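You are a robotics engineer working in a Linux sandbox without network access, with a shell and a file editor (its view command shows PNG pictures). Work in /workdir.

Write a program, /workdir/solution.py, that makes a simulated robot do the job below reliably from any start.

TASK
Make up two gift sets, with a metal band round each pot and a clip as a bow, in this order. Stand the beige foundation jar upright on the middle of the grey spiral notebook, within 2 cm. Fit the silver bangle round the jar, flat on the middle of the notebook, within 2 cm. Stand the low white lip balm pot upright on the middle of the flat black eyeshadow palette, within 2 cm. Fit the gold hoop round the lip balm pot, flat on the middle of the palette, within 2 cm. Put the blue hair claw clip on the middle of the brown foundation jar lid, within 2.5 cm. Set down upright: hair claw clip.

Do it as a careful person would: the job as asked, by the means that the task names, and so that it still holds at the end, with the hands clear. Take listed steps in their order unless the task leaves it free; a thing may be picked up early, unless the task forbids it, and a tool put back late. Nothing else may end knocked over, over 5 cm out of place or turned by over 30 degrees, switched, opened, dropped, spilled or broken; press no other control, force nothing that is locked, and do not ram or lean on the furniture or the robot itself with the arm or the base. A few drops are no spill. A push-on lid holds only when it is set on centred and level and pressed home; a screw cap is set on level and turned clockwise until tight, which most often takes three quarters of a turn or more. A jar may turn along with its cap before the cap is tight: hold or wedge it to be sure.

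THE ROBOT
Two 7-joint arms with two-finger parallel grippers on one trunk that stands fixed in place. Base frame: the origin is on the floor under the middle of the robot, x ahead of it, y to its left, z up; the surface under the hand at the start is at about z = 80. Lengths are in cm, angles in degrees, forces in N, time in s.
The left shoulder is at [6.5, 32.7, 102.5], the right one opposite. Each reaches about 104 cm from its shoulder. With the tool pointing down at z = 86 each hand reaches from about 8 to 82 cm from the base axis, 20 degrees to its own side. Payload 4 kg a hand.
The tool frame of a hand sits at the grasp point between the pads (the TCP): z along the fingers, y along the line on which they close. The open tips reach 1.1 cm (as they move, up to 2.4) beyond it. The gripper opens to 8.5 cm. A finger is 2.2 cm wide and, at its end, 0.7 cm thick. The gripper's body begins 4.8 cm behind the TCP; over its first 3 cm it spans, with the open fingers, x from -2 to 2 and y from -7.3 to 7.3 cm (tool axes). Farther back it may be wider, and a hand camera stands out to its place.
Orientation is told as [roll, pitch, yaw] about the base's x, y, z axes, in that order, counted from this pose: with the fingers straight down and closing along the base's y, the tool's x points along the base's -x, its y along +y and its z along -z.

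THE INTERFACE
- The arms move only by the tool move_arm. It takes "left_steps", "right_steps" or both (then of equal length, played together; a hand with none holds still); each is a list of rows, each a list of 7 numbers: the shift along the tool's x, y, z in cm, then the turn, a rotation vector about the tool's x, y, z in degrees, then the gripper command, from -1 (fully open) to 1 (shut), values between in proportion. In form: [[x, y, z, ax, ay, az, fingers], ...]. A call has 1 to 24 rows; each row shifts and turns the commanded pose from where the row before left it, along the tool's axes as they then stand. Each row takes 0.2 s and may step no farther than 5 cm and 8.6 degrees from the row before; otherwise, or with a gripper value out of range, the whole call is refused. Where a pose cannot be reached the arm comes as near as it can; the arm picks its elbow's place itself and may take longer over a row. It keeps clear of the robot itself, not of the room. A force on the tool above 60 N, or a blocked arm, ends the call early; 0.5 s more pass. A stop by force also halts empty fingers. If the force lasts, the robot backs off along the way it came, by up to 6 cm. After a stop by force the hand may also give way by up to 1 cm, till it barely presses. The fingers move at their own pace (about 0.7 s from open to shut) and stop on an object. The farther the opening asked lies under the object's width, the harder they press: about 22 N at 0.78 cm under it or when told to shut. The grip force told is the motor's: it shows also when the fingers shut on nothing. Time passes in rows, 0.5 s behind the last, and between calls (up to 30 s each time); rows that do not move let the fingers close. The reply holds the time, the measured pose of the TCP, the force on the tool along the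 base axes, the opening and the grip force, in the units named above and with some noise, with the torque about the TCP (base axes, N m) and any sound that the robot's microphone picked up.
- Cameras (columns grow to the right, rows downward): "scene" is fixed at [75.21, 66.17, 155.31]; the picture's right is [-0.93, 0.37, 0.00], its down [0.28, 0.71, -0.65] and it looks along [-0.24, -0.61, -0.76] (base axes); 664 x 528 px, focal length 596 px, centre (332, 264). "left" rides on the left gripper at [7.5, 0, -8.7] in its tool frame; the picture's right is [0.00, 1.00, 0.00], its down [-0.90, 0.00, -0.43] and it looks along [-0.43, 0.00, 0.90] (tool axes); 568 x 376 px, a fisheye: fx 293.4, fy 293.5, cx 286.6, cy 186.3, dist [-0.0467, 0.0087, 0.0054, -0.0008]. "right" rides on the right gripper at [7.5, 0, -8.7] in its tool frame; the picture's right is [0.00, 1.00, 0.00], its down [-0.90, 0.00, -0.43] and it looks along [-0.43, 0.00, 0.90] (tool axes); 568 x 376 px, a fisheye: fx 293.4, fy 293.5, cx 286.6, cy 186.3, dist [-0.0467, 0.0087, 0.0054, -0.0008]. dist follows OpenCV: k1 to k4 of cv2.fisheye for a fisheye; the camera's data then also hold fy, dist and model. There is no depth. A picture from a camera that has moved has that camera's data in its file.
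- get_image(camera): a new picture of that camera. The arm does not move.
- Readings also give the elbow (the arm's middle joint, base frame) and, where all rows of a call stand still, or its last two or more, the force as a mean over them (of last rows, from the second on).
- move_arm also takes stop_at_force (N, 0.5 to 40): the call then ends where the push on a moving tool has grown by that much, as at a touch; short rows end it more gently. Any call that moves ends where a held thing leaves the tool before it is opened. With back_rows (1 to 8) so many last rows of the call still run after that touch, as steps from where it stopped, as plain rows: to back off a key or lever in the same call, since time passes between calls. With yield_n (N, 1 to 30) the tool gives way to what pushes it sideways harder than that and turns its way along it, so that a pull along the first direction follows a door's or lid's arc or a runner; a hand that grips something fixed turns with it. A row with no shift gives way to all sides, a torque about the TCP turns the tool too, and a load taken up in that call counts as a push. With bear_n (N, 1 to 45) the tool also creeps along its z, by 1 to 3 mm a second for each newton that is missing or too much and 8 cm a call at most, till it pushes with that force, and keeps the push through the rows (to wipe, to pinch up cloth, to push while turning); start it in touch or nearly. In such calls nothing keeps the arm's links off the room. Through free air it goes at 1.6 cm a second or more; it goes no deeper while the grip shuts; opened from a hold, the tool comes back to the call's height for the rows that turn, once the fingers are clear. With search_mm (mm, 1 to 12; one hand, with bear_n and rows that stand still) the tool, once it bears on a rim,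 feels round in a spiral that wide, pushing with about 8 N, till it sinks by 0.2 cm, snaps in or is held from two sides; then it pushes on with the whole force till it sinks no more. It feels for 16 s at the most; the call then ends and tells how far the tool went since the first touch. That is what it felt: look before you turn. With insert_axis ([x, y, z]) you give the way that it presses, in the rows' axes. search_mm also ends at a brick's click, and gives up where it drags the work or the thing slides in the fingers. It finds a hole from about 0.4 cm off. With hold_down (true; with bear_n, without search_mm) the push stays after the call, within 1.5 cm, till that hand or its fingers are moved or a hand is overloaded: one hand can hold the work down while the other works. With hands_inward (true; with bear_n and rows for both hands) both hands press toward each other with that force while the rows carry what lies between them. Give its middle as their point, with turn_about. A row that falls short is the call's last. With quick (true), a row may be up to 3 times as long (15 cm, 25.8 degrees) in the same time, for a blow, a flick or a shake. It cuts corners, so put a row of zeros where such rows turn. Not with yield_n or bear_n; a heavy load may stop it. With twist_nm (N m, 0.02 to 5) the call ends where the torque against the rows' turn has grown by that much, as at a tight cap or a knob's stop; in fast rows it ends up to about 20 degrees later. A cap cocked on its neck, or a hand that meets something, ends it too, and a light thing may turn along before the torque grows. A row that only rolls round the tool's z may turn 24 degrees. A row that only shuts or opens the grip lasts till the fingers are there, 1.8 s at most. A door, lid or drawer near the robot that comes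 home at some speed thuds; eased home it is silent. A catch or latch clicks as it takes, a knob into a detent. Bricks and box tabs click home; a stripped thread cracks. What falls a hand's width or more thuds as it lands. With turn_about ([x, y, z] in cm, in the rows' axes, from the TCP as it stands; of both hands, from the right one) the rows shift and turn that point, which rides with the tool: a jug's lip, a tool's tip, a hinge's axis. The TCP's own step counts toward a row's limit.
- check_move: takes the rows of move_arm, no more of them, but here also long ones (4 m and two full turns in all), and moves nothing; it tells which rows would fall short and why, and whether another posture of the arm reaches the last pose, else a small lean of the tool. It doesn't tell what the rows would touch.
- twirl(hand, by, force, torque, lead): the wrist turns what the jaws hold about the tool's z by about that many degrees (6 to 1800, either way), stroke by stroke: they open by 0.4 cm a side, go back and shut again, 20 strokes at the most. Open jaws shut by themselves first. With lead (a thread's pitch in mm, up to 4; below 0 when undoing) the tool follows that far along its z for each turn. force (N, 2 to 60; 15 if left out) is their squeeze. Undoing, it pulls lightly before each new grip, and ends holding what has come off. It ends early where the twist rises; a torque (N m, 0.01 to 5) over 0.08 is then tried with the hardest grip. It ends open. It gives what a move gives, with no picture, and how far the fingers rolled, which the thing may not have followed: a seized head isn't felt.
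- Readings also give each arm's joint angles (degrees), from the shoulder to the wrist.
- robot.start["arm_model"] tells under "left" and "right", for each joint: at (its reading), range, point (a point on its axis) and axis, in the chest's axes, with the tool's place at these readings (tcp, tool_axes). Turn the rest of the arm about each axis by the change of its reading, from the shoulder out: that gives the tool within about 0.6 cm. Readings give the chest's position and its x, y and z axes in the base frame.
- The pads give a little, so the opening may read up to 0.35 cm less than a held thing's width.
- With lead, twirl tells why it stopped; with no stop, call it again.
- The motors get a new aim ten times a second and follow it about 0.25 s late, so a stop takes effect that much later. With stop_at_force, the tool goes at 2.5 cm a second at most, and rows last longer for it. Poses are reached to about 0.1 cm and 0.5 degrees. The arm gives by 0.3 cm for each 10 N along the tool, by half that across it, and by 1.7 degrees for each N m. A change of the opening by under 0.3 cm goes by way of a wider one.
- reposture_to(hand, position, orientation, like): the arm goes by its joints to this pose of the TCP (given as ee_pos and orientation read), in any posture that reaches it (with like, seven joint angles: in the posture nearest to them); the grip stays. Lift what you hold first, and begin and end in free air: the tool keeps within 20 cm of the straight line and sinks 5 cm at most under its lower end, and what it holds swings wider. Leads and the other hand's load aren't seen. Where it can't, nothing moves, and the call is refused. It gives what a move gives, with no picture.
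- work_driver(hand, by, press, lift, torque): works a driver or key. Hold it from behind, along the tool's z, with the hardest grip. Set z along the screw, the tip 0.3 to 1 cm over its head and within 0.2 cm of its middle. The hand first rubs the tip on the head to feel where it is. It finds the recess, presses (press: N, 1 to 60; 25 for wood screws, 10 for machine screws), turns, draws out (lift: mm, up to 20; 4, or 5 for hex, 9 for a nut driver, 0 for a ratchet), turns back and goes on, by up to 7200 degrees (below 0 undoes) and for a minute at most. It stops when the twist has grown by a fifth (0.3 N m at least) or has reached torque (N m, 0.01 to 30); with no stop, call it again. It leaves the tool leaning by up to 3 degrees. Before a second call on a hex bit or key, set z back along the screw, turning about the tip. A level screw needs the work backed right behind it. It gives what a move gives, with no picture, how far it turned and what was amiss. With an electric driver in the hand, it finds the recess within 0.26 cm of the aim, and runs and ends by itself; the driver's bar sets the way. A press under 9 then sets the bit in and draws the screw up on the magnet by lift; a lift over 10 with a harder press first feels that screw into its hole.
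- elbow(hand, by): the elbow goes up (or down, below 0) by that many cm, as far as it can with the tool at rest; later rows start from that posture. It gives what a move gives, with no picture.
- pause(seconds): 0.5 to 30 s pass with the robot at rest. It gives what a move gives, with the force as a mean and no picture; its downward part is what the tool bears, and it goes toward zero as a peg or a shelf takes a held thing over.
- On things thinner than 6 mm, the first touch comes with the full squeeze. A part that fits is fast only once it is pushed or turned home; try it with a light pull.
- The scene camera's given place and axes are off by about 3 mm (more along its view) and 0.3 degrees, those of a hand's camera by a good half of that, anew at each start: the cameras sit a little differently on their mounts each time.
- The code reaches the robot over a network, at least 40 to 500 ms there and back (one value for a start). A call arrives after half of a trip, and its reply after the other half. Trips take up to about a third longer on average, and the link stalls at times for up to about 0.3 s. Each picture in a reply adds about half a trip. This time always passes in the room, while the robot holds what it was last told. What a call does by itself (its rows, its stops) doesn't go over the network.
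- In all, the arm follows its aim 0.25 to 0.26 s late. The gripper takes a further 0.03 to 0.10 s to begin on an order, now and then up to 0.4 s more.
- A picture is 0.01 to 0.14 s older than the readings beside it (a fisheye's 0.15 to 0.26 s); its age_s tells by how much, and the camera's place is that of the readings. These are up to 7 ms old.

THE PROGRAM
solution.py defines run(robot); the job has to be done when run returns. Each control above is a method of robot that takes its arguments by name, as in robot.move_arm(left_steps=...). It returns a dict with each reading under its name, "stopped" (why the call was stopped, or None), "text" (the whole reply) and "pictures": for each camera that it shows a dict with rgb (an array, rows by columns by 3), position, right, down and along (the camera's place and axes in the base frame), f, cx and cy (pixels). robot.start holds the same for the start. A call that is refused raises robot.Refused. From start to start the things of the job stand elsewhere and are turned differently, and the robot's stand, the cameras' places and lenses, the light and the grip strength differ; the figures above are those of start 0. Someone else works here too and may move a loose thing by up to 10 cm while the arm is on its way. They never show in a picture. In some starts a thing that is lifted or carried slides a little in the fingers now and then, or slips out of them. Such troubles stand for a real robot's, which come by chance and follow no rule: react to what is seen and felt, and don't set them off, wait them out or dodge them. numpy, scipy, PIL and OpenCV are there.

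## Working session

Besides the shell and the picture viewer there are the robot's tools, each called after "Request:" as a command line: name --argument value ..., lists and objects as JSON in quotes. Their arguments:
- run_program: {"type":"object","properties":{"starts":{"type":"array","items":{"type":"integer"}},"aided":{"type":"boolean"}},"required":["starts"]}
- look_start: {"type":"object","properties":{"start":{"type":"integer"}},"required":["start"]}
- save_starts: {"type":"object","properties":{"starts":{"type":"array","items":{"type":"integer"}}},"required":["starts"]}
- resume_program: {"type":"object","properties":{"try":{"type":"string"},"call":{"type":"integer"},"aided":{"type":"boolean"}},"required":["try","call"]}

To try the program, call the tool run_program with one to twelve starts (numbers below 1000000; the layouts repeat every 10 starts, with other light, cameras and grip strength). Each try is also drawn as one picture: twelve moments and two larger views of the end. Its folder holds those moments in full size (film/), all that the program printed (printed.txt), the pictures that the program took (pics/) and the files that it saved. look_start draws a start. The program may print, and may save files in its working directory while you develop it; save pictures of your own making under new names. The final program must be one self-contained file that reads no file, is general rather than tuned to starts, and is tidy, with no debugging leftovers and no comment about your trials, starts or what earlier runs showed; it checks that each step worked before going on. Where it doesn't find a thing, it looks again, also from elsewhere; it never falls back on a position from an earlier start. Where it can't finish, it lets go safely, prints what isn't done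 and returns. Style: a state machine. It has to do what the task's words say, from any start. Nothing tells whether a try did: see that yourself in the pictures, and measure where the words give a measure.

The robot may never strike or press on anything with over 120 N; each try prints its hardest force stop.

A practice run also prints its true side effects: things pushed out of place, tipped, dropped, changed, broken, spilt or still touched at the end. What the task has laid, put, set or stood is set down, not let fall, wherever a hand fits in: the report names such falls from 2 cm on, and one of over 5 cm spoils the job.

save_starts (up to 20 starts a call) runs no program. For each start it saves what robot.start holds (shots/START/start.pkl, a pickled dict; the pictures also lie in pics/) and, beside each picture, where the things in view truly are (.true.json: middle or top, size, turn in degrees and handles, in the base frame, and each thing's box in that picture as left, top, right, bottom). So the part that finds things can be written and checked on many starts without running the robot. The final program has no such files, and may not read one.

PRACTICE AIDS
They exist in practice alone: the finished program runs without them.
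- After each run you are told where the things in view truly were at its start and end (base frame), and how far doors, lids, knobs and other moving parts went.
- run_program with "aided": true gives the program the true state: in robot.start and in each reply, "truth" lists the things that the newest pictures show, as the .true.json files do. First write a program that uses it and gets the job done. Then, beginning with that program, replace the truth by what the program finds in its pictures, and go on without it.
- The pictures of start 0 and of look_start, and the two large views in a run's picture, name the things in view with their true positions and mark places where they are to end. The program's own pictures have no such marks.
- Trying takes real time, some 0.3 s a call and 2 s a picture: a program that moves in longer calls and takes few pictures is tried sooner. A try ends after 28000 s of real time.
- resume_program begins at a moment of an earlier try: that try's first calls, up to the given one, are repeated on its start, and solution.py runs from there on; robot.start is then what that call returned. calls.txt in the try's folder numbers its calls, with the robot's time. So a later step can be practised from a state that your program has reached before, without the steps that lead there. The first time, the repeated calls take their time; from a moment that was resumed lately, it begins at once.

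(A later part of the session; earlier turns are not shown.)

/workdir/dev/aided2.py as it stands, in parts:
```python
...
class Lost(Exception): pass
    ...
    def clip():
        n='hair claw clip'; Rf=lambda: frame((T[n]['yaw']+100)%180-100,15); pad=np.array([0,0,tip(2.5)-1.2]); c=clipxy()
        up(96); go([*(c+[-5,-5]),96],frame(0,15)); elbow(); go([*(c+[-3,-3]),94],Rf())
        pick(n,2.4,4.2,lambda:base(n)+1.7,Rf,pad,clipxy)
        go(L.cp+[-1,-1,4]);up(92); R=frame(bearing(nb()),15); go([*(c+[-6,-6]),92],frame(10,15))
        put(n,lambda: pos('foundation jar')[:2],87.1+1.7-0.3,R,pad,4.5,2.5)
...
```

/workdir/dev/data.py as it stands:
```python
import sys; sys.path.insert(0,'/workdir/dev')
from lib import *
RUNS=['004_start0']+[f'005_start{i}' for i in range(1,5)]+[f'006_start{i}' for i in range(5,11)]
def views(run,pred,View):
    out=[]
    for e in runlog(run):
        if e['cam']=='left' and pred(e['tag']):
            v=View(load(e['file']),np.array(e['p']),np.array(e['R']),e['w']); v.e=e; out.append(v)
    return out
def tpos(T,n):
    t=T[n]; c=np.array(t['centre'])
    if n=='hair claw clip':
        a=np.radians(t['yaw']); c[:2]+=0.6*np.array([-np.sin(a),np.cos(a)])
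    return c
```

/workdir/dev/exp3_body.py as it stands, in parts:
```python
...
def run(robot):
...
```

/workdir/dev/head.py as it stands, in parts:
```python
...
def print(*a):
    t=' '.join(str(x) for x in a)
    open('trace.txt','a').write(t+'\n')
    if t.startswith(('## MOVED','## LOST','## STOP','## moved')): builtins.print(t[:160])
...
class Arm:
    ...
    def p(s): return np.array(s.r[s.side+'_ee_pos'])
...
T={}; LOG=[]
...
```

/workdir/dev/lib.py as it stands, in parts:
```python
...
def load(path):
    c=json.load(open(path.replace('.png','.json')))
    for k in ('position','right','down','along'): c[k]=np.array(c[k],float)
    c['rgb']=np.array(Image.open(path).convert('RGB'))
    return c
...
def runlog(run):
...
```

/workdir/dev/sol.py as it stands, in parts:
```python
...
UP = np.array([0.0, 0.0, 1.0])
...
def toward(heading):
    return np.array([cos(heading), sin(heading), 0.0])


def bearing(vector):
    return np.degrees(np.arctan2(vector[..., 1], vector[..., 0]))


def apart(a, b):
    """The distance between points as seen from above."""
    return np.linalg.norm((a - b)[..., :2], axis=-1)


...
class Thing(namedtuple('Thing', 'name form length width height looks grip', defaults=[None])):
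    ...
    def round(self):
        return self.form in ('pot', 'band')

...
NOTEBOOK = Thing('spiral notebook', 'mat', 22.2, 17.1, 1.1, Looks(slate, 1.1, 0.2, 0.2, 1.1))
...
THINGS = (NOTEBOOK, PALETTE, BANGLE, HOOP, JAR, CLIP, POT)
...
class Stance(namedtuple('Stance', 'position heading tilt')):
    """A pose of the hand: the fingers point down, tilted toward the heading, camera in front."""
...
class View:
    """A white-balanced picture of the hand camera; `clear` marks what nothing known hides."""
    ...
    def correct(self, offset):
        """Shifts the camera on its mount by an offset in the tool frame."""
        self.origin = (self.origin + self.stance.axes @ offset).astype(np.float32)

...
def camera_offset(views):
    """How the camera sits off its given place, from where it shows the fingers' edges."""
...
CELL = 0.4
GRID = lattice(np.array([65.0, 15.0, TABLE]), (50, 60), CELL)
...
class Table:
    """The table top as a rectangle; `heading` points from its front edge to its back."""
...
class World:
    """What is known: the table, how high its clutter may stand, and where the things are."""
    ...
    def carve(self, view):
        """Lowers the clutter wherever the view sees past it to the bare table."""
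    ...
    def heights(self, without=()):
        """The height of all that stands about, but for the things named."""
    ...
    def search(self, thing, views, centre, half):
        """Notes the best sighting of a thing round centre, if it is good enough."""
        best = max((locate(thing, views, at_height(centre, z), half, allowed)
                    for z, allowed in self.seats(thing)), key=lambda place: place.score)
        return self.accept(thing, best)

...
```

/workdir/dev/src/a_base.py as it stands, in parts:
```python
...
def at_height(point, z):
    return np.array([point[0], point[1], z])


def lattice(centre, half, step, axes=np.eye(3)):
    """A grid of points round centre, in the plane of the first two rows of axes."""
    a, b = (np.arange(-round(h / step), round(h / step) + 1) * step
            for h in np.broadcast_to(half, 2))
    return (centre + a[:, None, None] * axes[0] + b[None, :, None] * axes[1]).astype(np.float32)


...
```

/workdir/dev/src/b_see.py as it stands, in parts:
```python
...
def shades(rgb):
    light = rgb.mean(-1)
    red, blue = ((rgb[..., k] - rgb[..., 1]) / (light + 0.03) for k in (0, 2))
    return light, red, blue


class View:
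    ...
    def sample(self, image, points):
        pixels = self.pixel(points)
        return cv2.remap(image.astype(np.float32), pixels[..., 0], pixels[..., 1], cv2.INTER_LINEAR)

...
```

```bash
        """Goes through (position, axes) poses by at most pace cm a row."""
        rows = []
        for position, axes in poses:
            shift, current = position - self.aim[0], self.aim[1]
            turn = Rotation.from_matrix(current.T @ axes).as_rotvec(degrees=True)
            count = int(np.ceil(max(np.linalg.norm(shift) / pace, np.linalg.norm(turn) / 8.2, 1)))
            for _ in range(count):
                rows.append(self.row(current.T @ shift / count, turn / count))
                current = current @ Rotation.from_rotvec(turn / count, degrees=True).as_matrix()
            self.aim = position, axes
        return self.send(rows, **options)

    def go(self, *stances, pace=3.5):
        """Goes through stances in free air."""
        stopped = self.play([(stance.position, stance.axes) for stance in stances], pace)
        if stopped:
            raise Setback(stopped)

    def align(self, stance):
        """Goes to a stance, and tries again while the hand stands noticeably off it."""
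        for _ in range(3):
            self.go(stance, pace=1.0)
            error = self.stance.position - stance.position
            if np.linalg.norm(error) < 0.12:
                return
            self.aim = self.aim[0] + 0.7 * error, self.aim[1]

    def rise(self, by):
        self.go(self.stance.moved(by * UP), pace=1.2)

    def lower(self, z, pace):
        """Goes straight down to a height; tells whether a touch ended that sooner."""
        stopped = self.play([(at_height(self.aim[0], z), self.aim[1])], pace, stop_at_force=3)
        if stopped and 'left the tool' in stopped:
            raise Setback(stopped)
        return bool(stopped)

    def set_fingers(self, opening):
        if opening != self.opening:
            self.opening = opening
            self.send([self.row()])

    def swing_to(self, stance, joints):
        angles = Rotation.from_matrix(stance.axes @ FINGERS_DOWN).as_euler('xyz', degrees=True)
        self.readings = self.robot.reposture_to(hand=self.side, position=stance.position.tolist(),
                                                orientation=angles.tolist(), like=joints)
        self.aim = self.pose

    def keep_elbow_up(self):
        if abs(self.read('joint angles')[2]) > 25:
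            try:
                self.readings = self.robot.elbow(hand=self.side, by=30)
            except self.robot.Refused:
                pass

    def settle(self):
        self.readings = self.robot.pause(seconds=0.5)

    def picture(self):
        """A picture of the hand's camera; the hand rests first, since pictures come late."""
        self.settle()
        picture = self.robot.get_image(camera=self.side)['pictures'][self.side]
        return View(picture, self.stance, self.read('width'))


# ---------------------------------------------------------------------------- the job

class State(Enum):
    PREPARE = auto()
    SURVEY = auto()
    CHOOSE = auto()
    FIND = auto()
    APPROACH = auto()
    GRIP = auto()
    CARRY = auto()
    PUT = auto()
    CHECK = auto()
    RECOVER = auto()
    LAY_DOWN = auto()
    REVIEW = auto()
    LEAVE = auto()
    END = auto()


class Job:
    """The state machine. Each state is the method of its name and returns the next state."""

    MOST_TRIES = 8
    MOST_SETBACKS = 25

    def __init__(self, robot):
        self.robot = robot
        self.arm = Arm(robot, 'left')
        self.camera_offset = np.zeros(3)
        self.table = self.world = self.step = self.stance = self.hold = None
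        self.views = []
        self.tries = Counter()
        self.missing = set()
        self.reviewed = False
        self.setbacks = self.put_tries = 0

    def run(self):
        state = State.PREPARE
        while state is not State.END:
            try:
                state = getattr(self, state.name.lower())()
            except (Setback, self.robot.Refused) as setback:
                print(f'Setback in {state.name}: {setback}')
                self.setbacks += 1
                if state is State.LEAVE:
                    break
                going_on = self.world and self.setbacks < self.MOST_SETBACKS
                state = State.RECOVER if going_on else State.LEAVE
        undone = [step for step in STEPS if not self.done(step)]
        for step in undone:
            print(f'Not done: {step.words}.')
        if not undone:
            print('Both gift sets are made up.')

    def done(self, step):
        return bool(self.world) and step.thing not in self.missing and self.world.done(step)

    # -- moving and looking

    def travel(self, goal):
        """Takes the hand, and what it holds, to a stance by a free way."""
        start, body, load = self.arm.stance, hand_points(self.arm.read('width')), None
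        if self.hold:
            load = self.hold.thing
            body = np.vstack([body, (self.load_hull() - start.position) @ start.axes])
        way = self.world.route(start, goal, body, load)
        if way[0].position[2] > start.position[2] + 0.5:
            self.arm.go(way[0], pace=2.0)
        if way[-1].position[2] > goal.position[2] + 0.5:
            self.arm.go(*way)
            self.arm.go(goal, pace=2.0)
        else:
            self.arm.go(*way[:-1], goal)
        self.check_hold()
        self.arm.keep_elbow_up()

    def look(self):
        view = self.arm.picture()
        view.correct(self.camera_offset)
        return view

    def glance(self, point, earlier=(), height=24):
        """Looks down on a point from a place that the earlier views did not have."""
        self.travel(self.world.viewpoint(point, height, self.arm.opening, self.arm.stance.heading,
                                         [view.origin for view in earlier]))
        view = self.look()
        self.world.carve(view)
        return view

    def sweep_stances(self):
        """Stances along the table's front edge, as far as the arm reaches, from left to right."""
        stances = []
        for along in np.arange(13, (self.table.high - self.table.low)[0] + 13, 12):
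            position = self.table.point(along, -2) + 23 * UP
            stance = min((Stance(position, self.table.heading + 5, tilt) for tilt in (35, 30, 42)),
                         key=Stance.strain)
            if stance.strain() < 2:
                stances.append(stance)
        return stances[::-1]

    def look_over_back(self):
        depth = (self.table.high - self.table.low)[1]
        return [self.glance(self.table.point(along, 0.7 * depth), height=30) for along in (16, 32)]

    def search_table(self, things, views):
        """Looks for things all over the part of the table that the views cover."""
        centre = np.mean([view.origin for view in views], 0) + 12 * toward(self.table.heading)
        for thing in things:
            if self.world.search(thing, views, centre, 42):
                self.missing.discard(thing)
            else:
                self.missing.add(thing)

    def seek(self, thing):
        """Finds a thing afresh: from up to three sides where it last was, then everywhere."""
        self.views = []
        if thing in self.world.places:
            for _ in range(3):
                self.views.append(self.glance(self.world.places[thing].foot, self.views))
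                if self.world.track(thing, self.views):
                    self.missing.discard(thing)
                    return
        self.views = []
        for stance in self.sweep_stances():
            self.travel(stance.moved(-2 * (self.tries[self.step] % 3) * UP))
            self.views.append(self.look())
        self.views += self.look_over_back()
        self.search_table([thing], self.views)
        if thing in self.missing:
            self.tries[self.step] += 2
            raise Setback(f'the {thing.name} is not to be seen')

    # -- holding

    def load_place(self):
        stance = self.arm.stance
        return Place(stance.placed(self.hold.foot), stance.heading + self.hold.yaw)

    def load_hull(self):
        place = self.load_place()
        return place.foot + self.hold.thing.hull(place.yaw)

    def still_held(self):
        return self.arm.read('width') > self.hold.thing.width - 0.6

    def check_hold(self):
        if self.hold and not self.still_held():
            raise Setback(f'the {self.hold.thing.name} has slipped out')

    def measure_band(self, view):
        """Corrects the hold by how the view shows the band to lie in the fingers."""
        stance, foot = self.arm.stance, self.load_place().foot
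        sightings = {}
        for pitch in range(-30, 31, 10):
            plane = Stance(None, stance.heading, pitch).axes.T * [[1], [-1], [-1]]
            sightings[pitch] = best_match(self.hold.thing, [view], foot, 0.9, 0.05, [0], axes=plane)
        pitch = max(sightings, key=lambda angle: sightings[angle].score * (1 - abs(angle) / 80))
        if sightings[pitch].score < 0.15:
            raise Setback(f'the {self.hold.thing.name} lies askew in the fingers')
        foot = stance.axes.T @ (sightings[pitch].foot - stance.position)
        self.hold = self.hold._replace(foot=foot, tilt=self.hold.tilt - pitch)

    def set_down(self, stance):
        """Lowers the load till its seat takes it and lets go; False if it meets something first."""
        thing, z = self.hold.thing, stance.position[2]
        if self.arm.lower(z + 0.9, 0.5):
            return False
        # A band is let go just above its seat, since the fingertips reach as deep as it does.
        self.arm.lower(z + 0.2 if thing.form == 'band' else z - 1.8, 0.25)
        self.check_hold()
        place = self.load_place()
        self.arm.set_fingers(thing.grip.opening)
        seat = stance.placed(self.hold.foot)[2]
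        self.world.note(thing, place._replace(foot=at_height(place.foot, seat)))
        self.hold = None
        self.arm.rise(3)
        return True

    # -- states

    def prepare(self):
        right = Arm(self.robot, 'right')
        right.play([(RIGHT_REST, right.aim[1])], 4.0)
        self.arm.swing_to(HOME, HOME_JOINTS)
        self.views = [self.arm.picture()]
        self.table = Table(self.views)
        return State.SURVEY

    def survey(self):
        for stance in self.sweep_stances():
            self.arm.go(stance)
            self.views.append(self.arm.picture())
        self.camera_offset = camera_offset(self.views)
        for view in self.views:
            view.correct(self.camera_offset)
        self.table = Table(self.views)
        self.world = World(self.table)
        for view in self.views:
            self.world.carve(view)
        self.search_table([NOTEBOOK, PALETTE], self.views)
        self.views += self.look_over_back()
        self.search_table(THINGS, self.views)
        return State.CHOOSE

    def choose(self):
        for step in STEPS:
            ready = all(self.done(other) for other in STEPS if other.thing is step.host)
            if ready and not self.done(step) and self.tries[step] < self.MOST_TRIES:
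                self.step, self.reviewed = step, False
                self.tries[step] += 1
                return State.FIND
        return State.LEAVE if self.reviewed else State.REVIEW

    def find(self):
        thing, host = self.step.thing, self.step.host
        if host in self.missing or host not in self.world.places:
            self.seek(host)
        self.arm.set_fingers(thing.grip.opening)
        self.seek(thing)
        if thing.form == 'band':
            place = self.world.places[thing]
            clasp = clasp_direction(thing, self.views[-1:], place.foot)
            self.world.note(thing, place._replace(yaw=clasp))
        return State.CHOOSE if self.done(self.step) else State.APPROACH

    def approach(self):
        thing = self.step.thing
        stance, cost = self.world.grasp(thing)
        if cost > 12:
            raise Setback(f'the hand has no room to grip the {thing.name}')
        before = self.world.places[thing]
        self.travel(stance.moved(max(3, thing.height - thing.grip.gap + 1.5) * UP))
        if thing.height > 3 and self.arm.lower(stance.position[2] + 3, 0.5):
            raise Setback(f'the fingers met something above the {thing.name}')
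        if not self.world.track(thing, [self.look()]):
            raise Setback(f'the {thing.name} is no longer where it was')
        place = self.world.places[thing]
        if np.linalg.norm(place.foot - before.foot) > 0.6:
            raise Setback(f'the {thing.name} has moved')
        heading = stance.heading + (place.yaw - before.yaw) / 2
        self.stance = grasp_stance(thing, place.foot, heading, stance.tilt)
        return State.GRIP

    def grip(self):
        thing, z = self.step.thing, self.stance.position[2]
        place = self.world.places[thing]
        self.arm.align(self.stance.moved((1.5 if thing.form == 'band' else 3) * UP))
        self.arm.lower(z - 0.5 if thing.form == 'band' else z, 0.5)
        if self.arm.stance.position[2] > z + 0.6:
            raise Setback(f'the fingers met something beside the {thing.name}')
        self.arm.set_fingers(thing.width - (1.5 if thing.form == 'band' else 1.0))
        width, stance = self.arm.read('width'), self.arm.stance
        if abs(width - thing.width) > 0.5:
            raise Setback(f'the fingers missed the {thing.name}')
        if thing.form == 'band' and width > thing.width - 0.11 and self.tries[self.step] < 3:
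            # The fingers sit on two corners of the wire, where it can twist out.
            self.arm.set_fingers(thing.grip.opening)
            self.arm.rise(1.5)
            self.tries[self.step] += 1
            self.stance = grasp_stance(thing, place.foot, stance.heading + 15, self.stance.tilt)
            return State.GRIP
        foot = stance.axes.T @ (place.foot - stance.position) * [1, 0, 1]
        self.hold = Hold(thing, foot, self.stance.tilt, place.yaw - stance.heading, width)
        self.put_tries = 0
        del self.world.places[thing]
        self.arm.rise(1.5)
        self.check_hold()
        return State.CARRY

    def put_stance(self, heading=None):
        """The stance that sets the load on the middle of its host, and the height to come from."""
        thing, host, seat = self.step[:3]
        foot = at_height(self.world.top(host), self.world.top(seat)[2])
        if heading is None:
            stance = self.world.setting(self.hold, foot, self.arm.stance.heading, [host])
        else:
            stance = Stance.bringing(self.hold.foot, foot, heading, self.hold.tilt)
        return stance, self.world.top(host)[2] - foot[2] + 1.3

    def carry(self):
        thing, host = self.step.thing, self.step.host
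        self.put_tries += 1
        if self.put_tries > 4:
            raise Setback(f'the {thing.name} does not go into its place')
        stance, above = self.put_stance()
        self.travel(stance.moved(above * UP))
        view, before = self.look(), self.world.places[host].foot
        self.check_hold()
        if thing.form == 'band':
            self.measure_band(view)
        else:
            view = view.without([self.load_hull()])
        if not self.world.track(host, [view]) and thing.form == 'band':
            self.missing.add(host)
            raise Setback(f'the {host.name} is not under the {thing.name}')
        if apart(self.world.places[host].foot, before) > 1 or self.hold.tilt != stance.tilt:
            return State.CARRY
        self.stance = stance
        return State.PUT

    def put(self):
        stance, above = self.put_stance(self.stance.heading)
        self.arm.align(stance.moved(above * UP))
        if self.set_down(stance):
            return State.CHECK
        self.arm.go(stance.moved(above * UP), pace=1.0)
        return State.CARRY

    def check(self):
        self.seek(self.step.thing)
        for other in {self.step.host, self.step.seat}:
            self.world.track(other, self.views)
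        return State.CHOOSE

    def recover(self):
        self.arm.settle()
        if self.hold and self.still_held():
            return State.LAY_DOWN
        if self.hold:
            foot = self.load_place().foot
            self.world.places[self.hold.thing] = Place(at_height(foot, TABLE))
            self.missing.add(self.hold.thing)
            self.hold = None
        else:
            self.arm.set_fingers(self.step.thing.grip.opening if self.step else WIDEST)
        self.arm.rise(np.clip(TABLE + 12 - self.arm.stance.position[2], 0, 8))
        return State.CHOOSE

    def lay_down(self):
        foot = self.world.free_spot(self.hold.thing, self.arm.stance.position)
        stance = self.world.setting(self.hold, foot, self.arm.stance.heading, [])
        self.travel(stance.moved(2.5 * UP))
        if not self.set_down(stance) and not self.set_down(self.arm.stance):
            raise Setback(f'the {self.hold.thing.name} cannot be laid down')
        return State.CHOOSE

    def review(self):
        """Looks once more at the sets, to see that later steps left the earlier ones whole."""
        self.reviewed = True
        for mat in (NOTEBOOK, PALETTE):
            steps = [step for step in STEPS if step.seat is mat and self.done(step)]
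            if steps and self.step.host is not steps[0].thing:
                self.seek(steps[0].thing)
                self.world.track(mat, self.views)
                for step in steps[1:]:
                    if not self.world.track(step.thing, self.views):
                        self.seek(step.thing)
        return State.CHOOSE

    def leave(self):
        if self.hold and self.still_held():
            self.arm.lower(TABLE, 0.4)
            self.arm.set_fingers(self.hold.thing.grip.opening)
        self.hold = None
        if self.world:
            self.travel(HOME)
        return State.END


def run(robot):
    Job(robot).run()
E
cat > ../build.sh <<'E'
#!/bin/bash
# build.sh [dev]  -> /workdir/solution.py ; always refreshes dev/sol.py (no tail)
cd /workdir/dev
cat src/a_base.py src/b_see.py src/c_world.py src/d_job.py > sol.py
if [ "$1" = dev ]; then cat sol.py src/z_tail.py > ../solution.py; elif [ "$1" = final ]; then cp sol.py ../solution.py; fi
E
chmod +x ../build.sh; ../build.sh; cd ..; python -c "import sol"; wc -l sol.py
```

```text
1200 sol.py
```

```bash
cd /workdir; cat > dev/h.py <<'E'
import sys,time; sys.path.insert(0,'/workdir/dev')
from lib import load, runlog, Image, json, glob, pickle
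from data import RUNS, tpos
from sol import *
import sol
NAMES={'hoop':'hoop earring'}
def tname(th): return NAMES.get(th.name,th.name)
def stance_of(p,R):
    R=np.array(R); return Stance(np.array(p),bearing(np.cross(UP,R[:,1])),np.degrees(np.arctan2(R[2,0],-R[2,2])))
def view_of(e):
    v=View(load(e['file']),stance_of(e['p'],e['R']),e['w']); v.e=e; return v
def true_xy(T,th):
    if th is NOTEBOOK and 'notebook cover' in T: return np.array(T['notebook cover']['centre'])
    return tpos(T,tname(th))
def show(H,marks=(),scale=3):
    im=cv2.applyColorMap(np.clip(np.sqrt(np.maximum(H-80,0)/45)*255,0,255).astype(np.uint8),cv2.COLORMAP_TURBO)[...,::-1]
    im=np.ascontiguousarray(cv2.resize(im,None,fx=scale,fy=scale,interpolation=cv2.INTER_NEAREST))
    for P,col in marks:
        for q in np.atleast_2d(P):
            i,j=((q[:2]-GRID[0,0,:2])/CELL+0.5)*scale; cv2.circle(im,(int(j),int(i)),0,col,-1)
    return im[::-1,::-1][40*scale:205*scale,65*scale:255*scale]
def survey(run):
    log=[e for e in runlog(run) if e['cam']=='left']
    V=[view_of(e) for e in log if e['tag']=='home' or e['tag'].startswith('survey')]
    t0=Table(V[:1]); off=camera_offset(V[:6])
    for v in V: v.correct(off)
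    t=Table(V[:6]); W=World(t)
    for v in V: W.carve(v)
    return log,V,t0,t,W,off
E
cat > dev/t1.py <<'E'
from h import *
ims=[]
for r in RUNS:
    t=time.time(); log,V,t0,tb,W,off=survey(r); T=V[-1].e['truth']; t1=time.time()
    centre=np.mean([v.origin for v in V],0)+12*toward(tb.heading); out=[]
    for th in THINGS:
        ok=W.search(th,V,centre,42)
        if ok: p=W.places[th]; out.append('%s %.2f e%.2f z%.1f'%(th.name.split()[-1][:4],p.score,apart(p.foot,true_xy(T,th)),p.foot[2]-80))
        else: out.append(th.name+' MISSING')
    print(r[4:],t0.heading,t0.low.round(1),'|',tb.heading,tb.low.round(1),tb.high.round(1),off.round(2),'t %.1f %.1f'%(t1-t,time.time()-t1)); print('   ',' | '.join(out),flush=True)
    pickle.dump((W,off),open(f'/tmp/w_{r}.pkl','wb'))
    ims.append(show(W.heights()))
Image.fromarray(np.vstack([np.hstack(ims[k:k+3]) for k in (0,3,6)])).save('/workdir/v/a.png')
E
cd dev; python t1.py
```

```text
start0 -43.5 [22.3 24.8] | -45.5 [24.2 22.4] [120.2  63.9] [0.13 0.05 0.1 ] t 4.6 56.8
    note 0.35 e0.42 z0.0 | pale 0.57 e0.14 z0.0 | bang 0.49 e0.19 z0.0 | hoop 0.47 e0.25 z0.0 | jar 0.51 e0.14 z0.0 | clip 0.44 e24.01 z0.0 | pot 0.33 e0.13 z0.0
start1 -45.0 [29.1 23.5] | -45.5 [29.6 22.4] [125.   62.2] [-0.02 -0.12 -0.02] t 5.0 65.1
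    note 0.67 e0.37 z0.0 | pale 0.39 e0.33 z0.0 | bang 0.57 e0.21 z0.0 | hoop 0.44 e0.18 z0.0 | jar 0.48 e0.07 z0.0 | clip 0.74 e0.14 z0.0 | pot 0.50 e0.07 z0.0
start2 -45.0 [24.  28.3] | -45.0 [24.  28.3] [119.9  67.9] [-0.09 -0.01 -0.07] t 4.7 62.7
    note 0.60 e0.08 z0.0 | pale 0.47 e0.17 z0.0 | bang 0.58 e0.03 z0.0 | hoop 0.50 e0.08 z0.0 | jar 0.53 e0.03 z0.0 | clip 0.70 e0.21 z0.0 | pot 0.48 e0.03 z0.0
start3 -45.0 [24.3 23.5] | -45.5 [24.  22.5] [119.9  62.5] [-0.03 -0.14 -0.03] t 5.2 60.3
    note 0.50 e0.50 z0.0 | pale 0.39 e0.23 z0.0 | bang 0.50 e0.16 z0.0 | hoop 0.44 e0.12 z0.0 | jar 0.43 e0.06 z0.0 | clip 0.57 e0.31 z0.0 | pot 0.44 e0.10 z0.0
start4 -44.5 [23.5 28.5] | -45.0 [23.5 28.3] [119.9  68.4] [-0.02  0.31 -0.02] t 4.6 57.7
    note 0.61 e0.25 z0.0 | pale 0.45 e0.17 z0.0 | bang 0.56 e0.10 z0.0 | hoop 0.51 e0.03 z0.0 | jar 0.60 e0.06 z0.0 | clip 0.67 e0.10 z0.0 | pot 0.52 e0.06 z0.0
start5 -45.5 [24.8 22.5] | -45.5 [24.2 22.5] [120.2  63.1] [-0.11  0.12 -0.09] t 5.9 54.5
    note 0.61 e0.33 z0.0 | pale 0.36 e0.25 z0.0 | bang 0.52 e0.16 z0.0 | hoop 0.49 e0.22 z0.0 | jar 0.56 e0.10 z0.0 | clip 0.56 e0.47 z0.0 | pot 0.37 e0.10 z0.0
start6 -45.0 [24.3 18.4] | -45.0 [23.5 18.4] [119.9  58. ] [0.09 0.04 0.07] t 4.5 53.8
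    note 0.59 e0.21 z0.0 | pale 0.46 e0.23 z0.0 | bang 0.63 e0.22 z0.0 | hoop 0.49 e0.31 z0.0 | jar 0.57 e0.16 z0.0 | clip 0.76 e0.13 z0.0 | pot 0.48 e0.22 z0.0
start7 -45.0 [28.6 23.5] | -45.0 [28.6 23.5] [125.   63.6] [ 0.07 -0.1   0.06] t 5.7 54.6
    note 0.59 e0.35 z0.0 | pale 0.45 e0.10 z0.0 | bang 0.53 e0.17 z0.0 | hoop 0.55 e0.15 z0.0 | jar 0.57 e0.15 z0.0 | clip 0.69 e0.04 z0.0 | pot 0.46 e0.19 z0.0
start8 -45.0 [24.  23.2] | -45.0 [23.8 23.2] [119.9  63.6] [0.12 0.1  0.09] t 5.8 50.6
    note 0.59 e0.14 z0.0 | pale 0.37 e0.21 z0.0 | bang 0.60 e0.10 z0.0 | hoop 0.48 e0.10 z0.0 | jar 0.58 e0.08 z0.0 | clip 0.49 e0.52 z0.0 | pot 0.36 e0.15 z0.0
Still running in the background as job /tmp/bash_jobs.1000/89973405eb95 (pid 2760).
```

```bash
sleep 60; cat /tmp/bash_jobs.1000/89973405eb95/stdout | tail -4
```

```text
start8 -45.0 [24.  23.2] | -45.0 [23.8 23.2] [119.9  63.6] [0.12 0.1  0.09] t 5.8 50.6
    note 0.59 e0.14 z0.0 | pale 0.37 e0.21 z0.0 | bang 0.60 e0.10 z0.0 | hoop 0.48 e0.10 z0.0 | jar 0.58 e0.08 z0.0 | clip 0.49 e0.52 z0.0 | pot 0.36 e0.15 z0.0
start9 -45.0 [24.2 23.5] | -45.0 [23.8 23.5] [119.9  63.1] [-0.07  0.04 -0.06] t 4.4 50.5
    note 0.75 e0.08 z0.0 | pale 0.41 e0.17 z0.0 | bang 0.66 e0.08 z0.0 | hoop 0.37 e0.10 z0.0 | jar 0.57 e0.13 z0.0 | clip 0.69 e0.22 z0.0 | pot 0.50 e0.10 z0.0
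```

View /workdir/v/a.png

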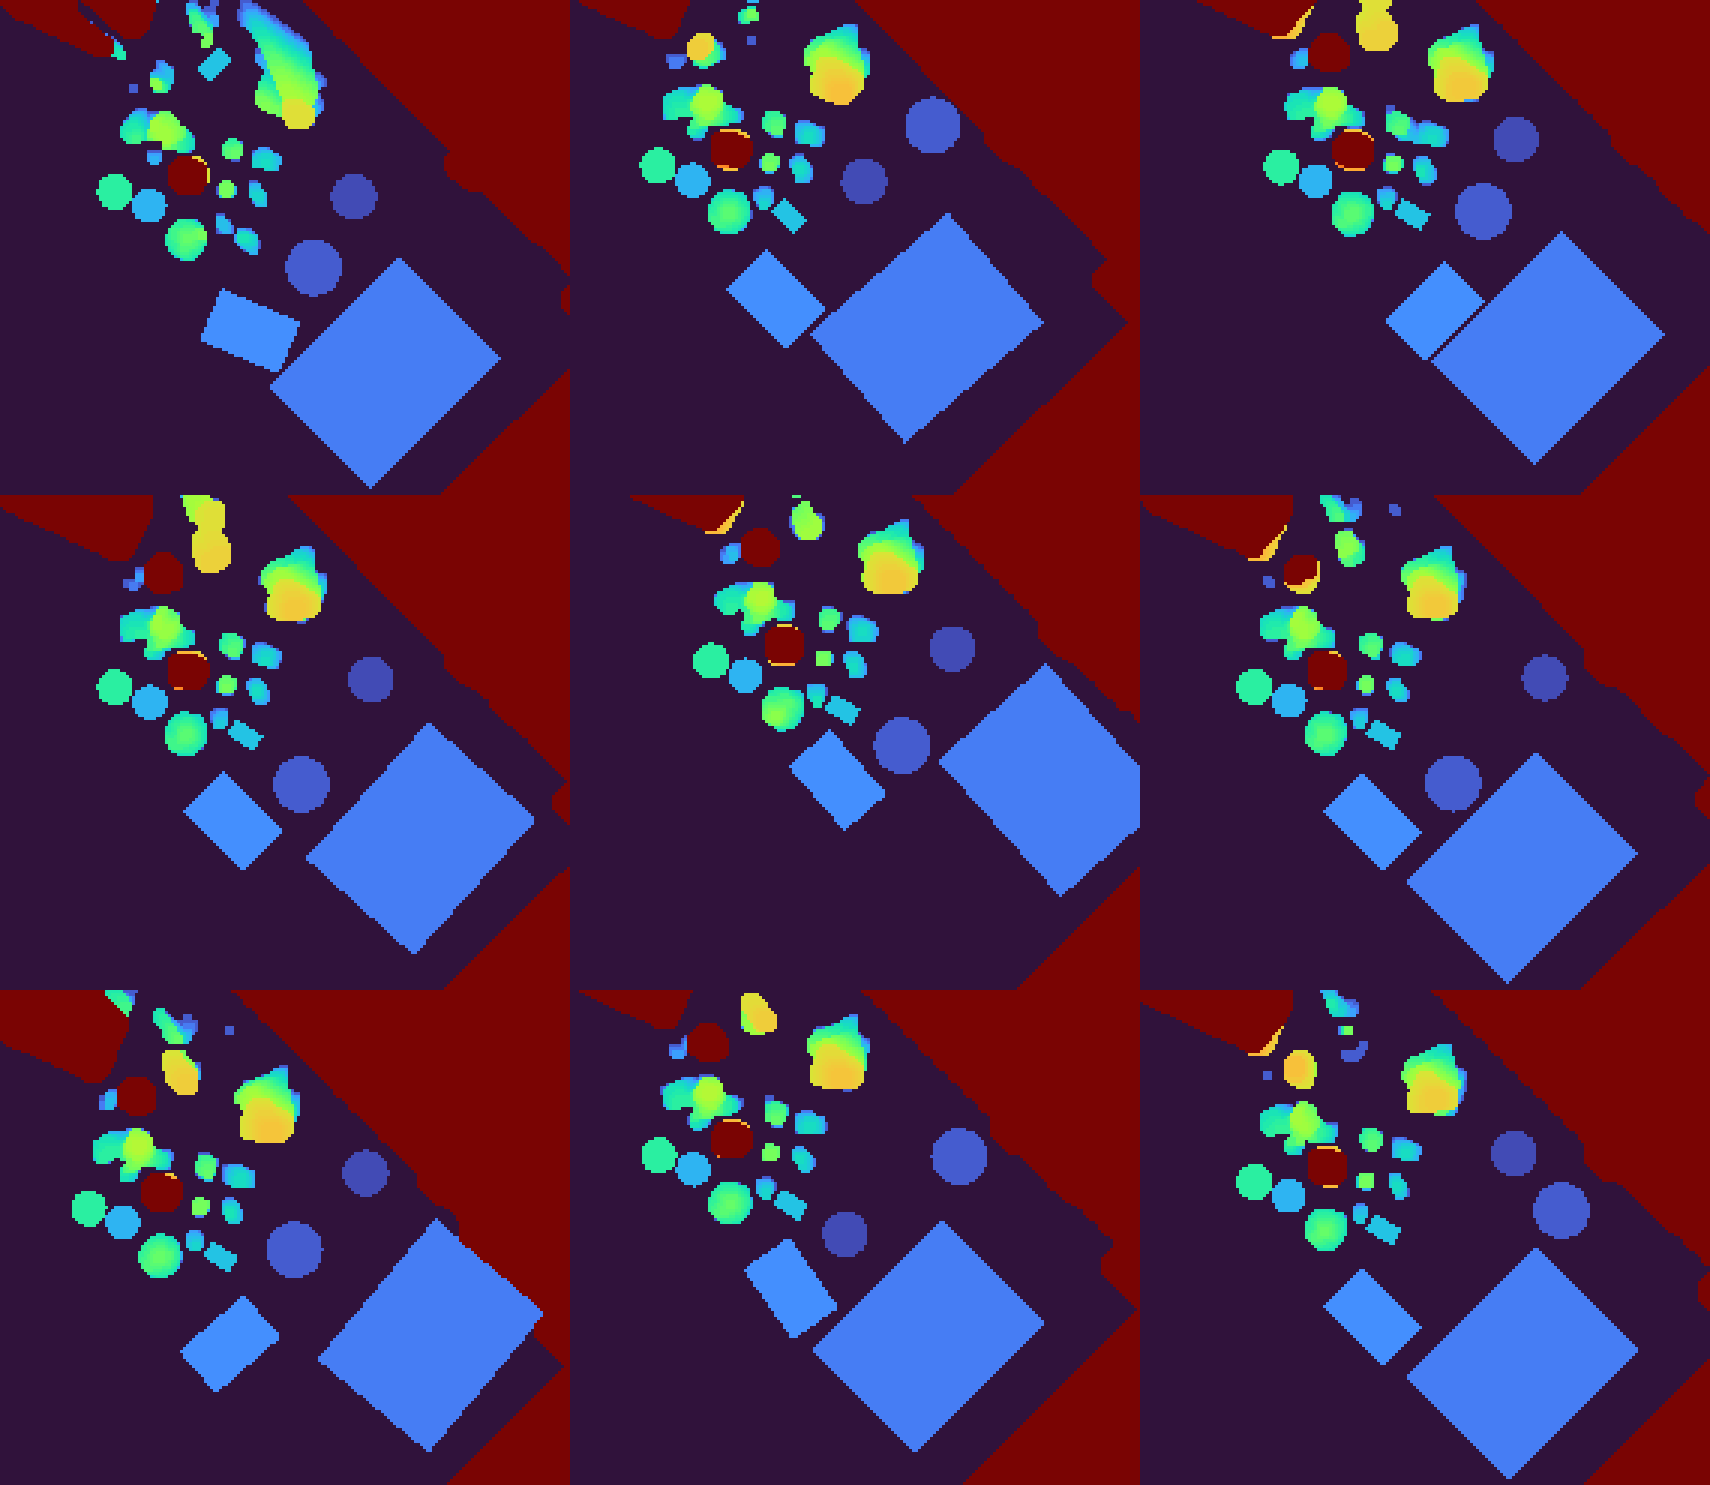

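```bash
cd /workdir/dev; cat > t2.py <<'E'
from h import *
import cProfile,pstats
log,V,t0,tb,W,off=survey('006_start5')
centre=np.mean([v.origin for v in V],0)+12*toward(tb.heading)
cProfile.run('W.search(NOTEBOOK,V,centre,42);W.search(POT,V,centre,42);W.search(CLIP,V,centre,42)','/tmp/prof')
pstats.Stats('/tmp/prof').sort_stats('tottime').print_stats(12)
E
python t2.py | tail -22
```

```text
Mon Dec 21 19:57:22 2026    /tmp/prof

         22786 function calls (22652 primitive calls) in 16.899 seconds

   Ordered by: internal time
   List reduced from 136 to 12 due to restriction <12>

   ncalls  tottime  percall  cumtime  percall filename:lineno(function)
      568    8.222    0.014    8.222    0.014 {filter2D}
      137    2.631    0.019    3.050    0.022 /workdir/dev/sol.py:268(pixel)
      811    1.886    0.002    1.886    0.002 {method 'reduce' of 'numpy.ufunc' objects}
       10    0.851    0.085    7.755    0.775 /workdir/dev/sol.py:325(evidence)
      137    0.590    0.004    0.590    0.004 {remap}
      335    0.459    0.001    0.459    0.001 {GaussianBlur}
      685    0.351    0.001    0.351    0.001 /workdir/dev/sol.py:272(<genexpr>)
      256    0.127    0.000    3.971    0.016 /workdir/dev/sol.py:359(count)
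      100    0.109    0.001    8.726    0.087 /workdir/dev/sol.py:347(match)
      110    0.107    0.001    0.144    0.001 /workdir/dev/sol.py:53(lattice)
      888    0.102    0.000    0.102    0.000 {method 'astype' of 'numpy.ndarray' objects}
```

```bash
cd /workdir/dev; cat > t2.py <<'E'
from h import *
tiles=[]
for r in ['004_start0','006_start8','006_start5','005_start1']:
    log=[e for e in runlog(r) if e['cam']=='left']
    V=[view_of(e) for e in log if e['tag']=='home' or e['tag'].startswith('survey')]; T=V[-1].e['truth']
    c=true_xy(T,CLIP); ghost=c+[23,5,0]
    for nm,q in (('clip',c),('ghost',ghost)):
        P=lattice(at_height(q,82),7,0.1); px=[]
        row=[]
        for v in V[1:7]:
            im=v.sample(v.rgb,P); l,rd,b=shades(im); m=(b>0.08)&(rd<0.03)&(v.sample(v.clear,P)>0.9)&(apart(P,q)<(2.2 if nm=='clip' else 7))
            px.append(np.c_[l[m],rd[m],b[m]]); row.append((im[::-1,::-1]*255).astype(np.uint8))
        px=np.vstack(px); print(r,nm,len(px),np.percentile(px,(10,50,90),0).T.round(2).tolist(),np.percentile(px[:,1]/px[:,2],(10,50,90)).round(2))
        row+= [row[0]*0]*(6-len(row)); tiles.append(np.hstack(row))
Image.fromarray(np.vstack(tiles)).save('../v/a.png')
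E
python t2.py
```

```text
004_start0 clip 2384 [[0.48, 0.69, 0.86], [-0.05, -0.04, -0.02], [0.09, 0.14, 0.21]] [-0.42 -0.25 -0.17]
004_start0 ghost 10752 [[0.53, 0.63, 0.72], [-0.21, -0.16, -0.0], [0.13, 0.25, 0.33]] [-0.73 -0.59 -0.01]
006_start8 clip 3976 [[0.44, 0.64, 0.84], [-0.04, -0.03, -0.02], [0.09, 0.15, 0.22]] [-0.29 -0.2  -0.14]
006_start8 ghost 13144 [[0.5, 0.59, 0.7], [-0.2, -0.14, 0.01], [0.12, 0.28, 0.35]] [-0.62 -0.48  0.08]
006_start5 clip 4263 [[0.43, 0.63, 0.84], [-0.06, -0.04, -0.02], [0.1, 0.17, 0.24]] [-0.36 -0.23 -0.16]
006_start5 ghost 13220 [[0.48, 0.58, 0.67], [-0.22, -0.16, 0.01], [0.12, 0.27, 0.35]] [-0.7  -0.57  0.04]
005_start1 clip 5179 [[0.4, 0.59, 0.79], [-0.07, -0.05, -0.04], [0.11, 0.19, 0.25]] [-0.37 -0.29 -0.25]
005_start1 ghost 15087 [[0.46, 0.55, 0.65], [-0.24, -0.18, -0.0], [0.11, 0.31, 0.38]] [-0.66 -0.58 -0.02]
```

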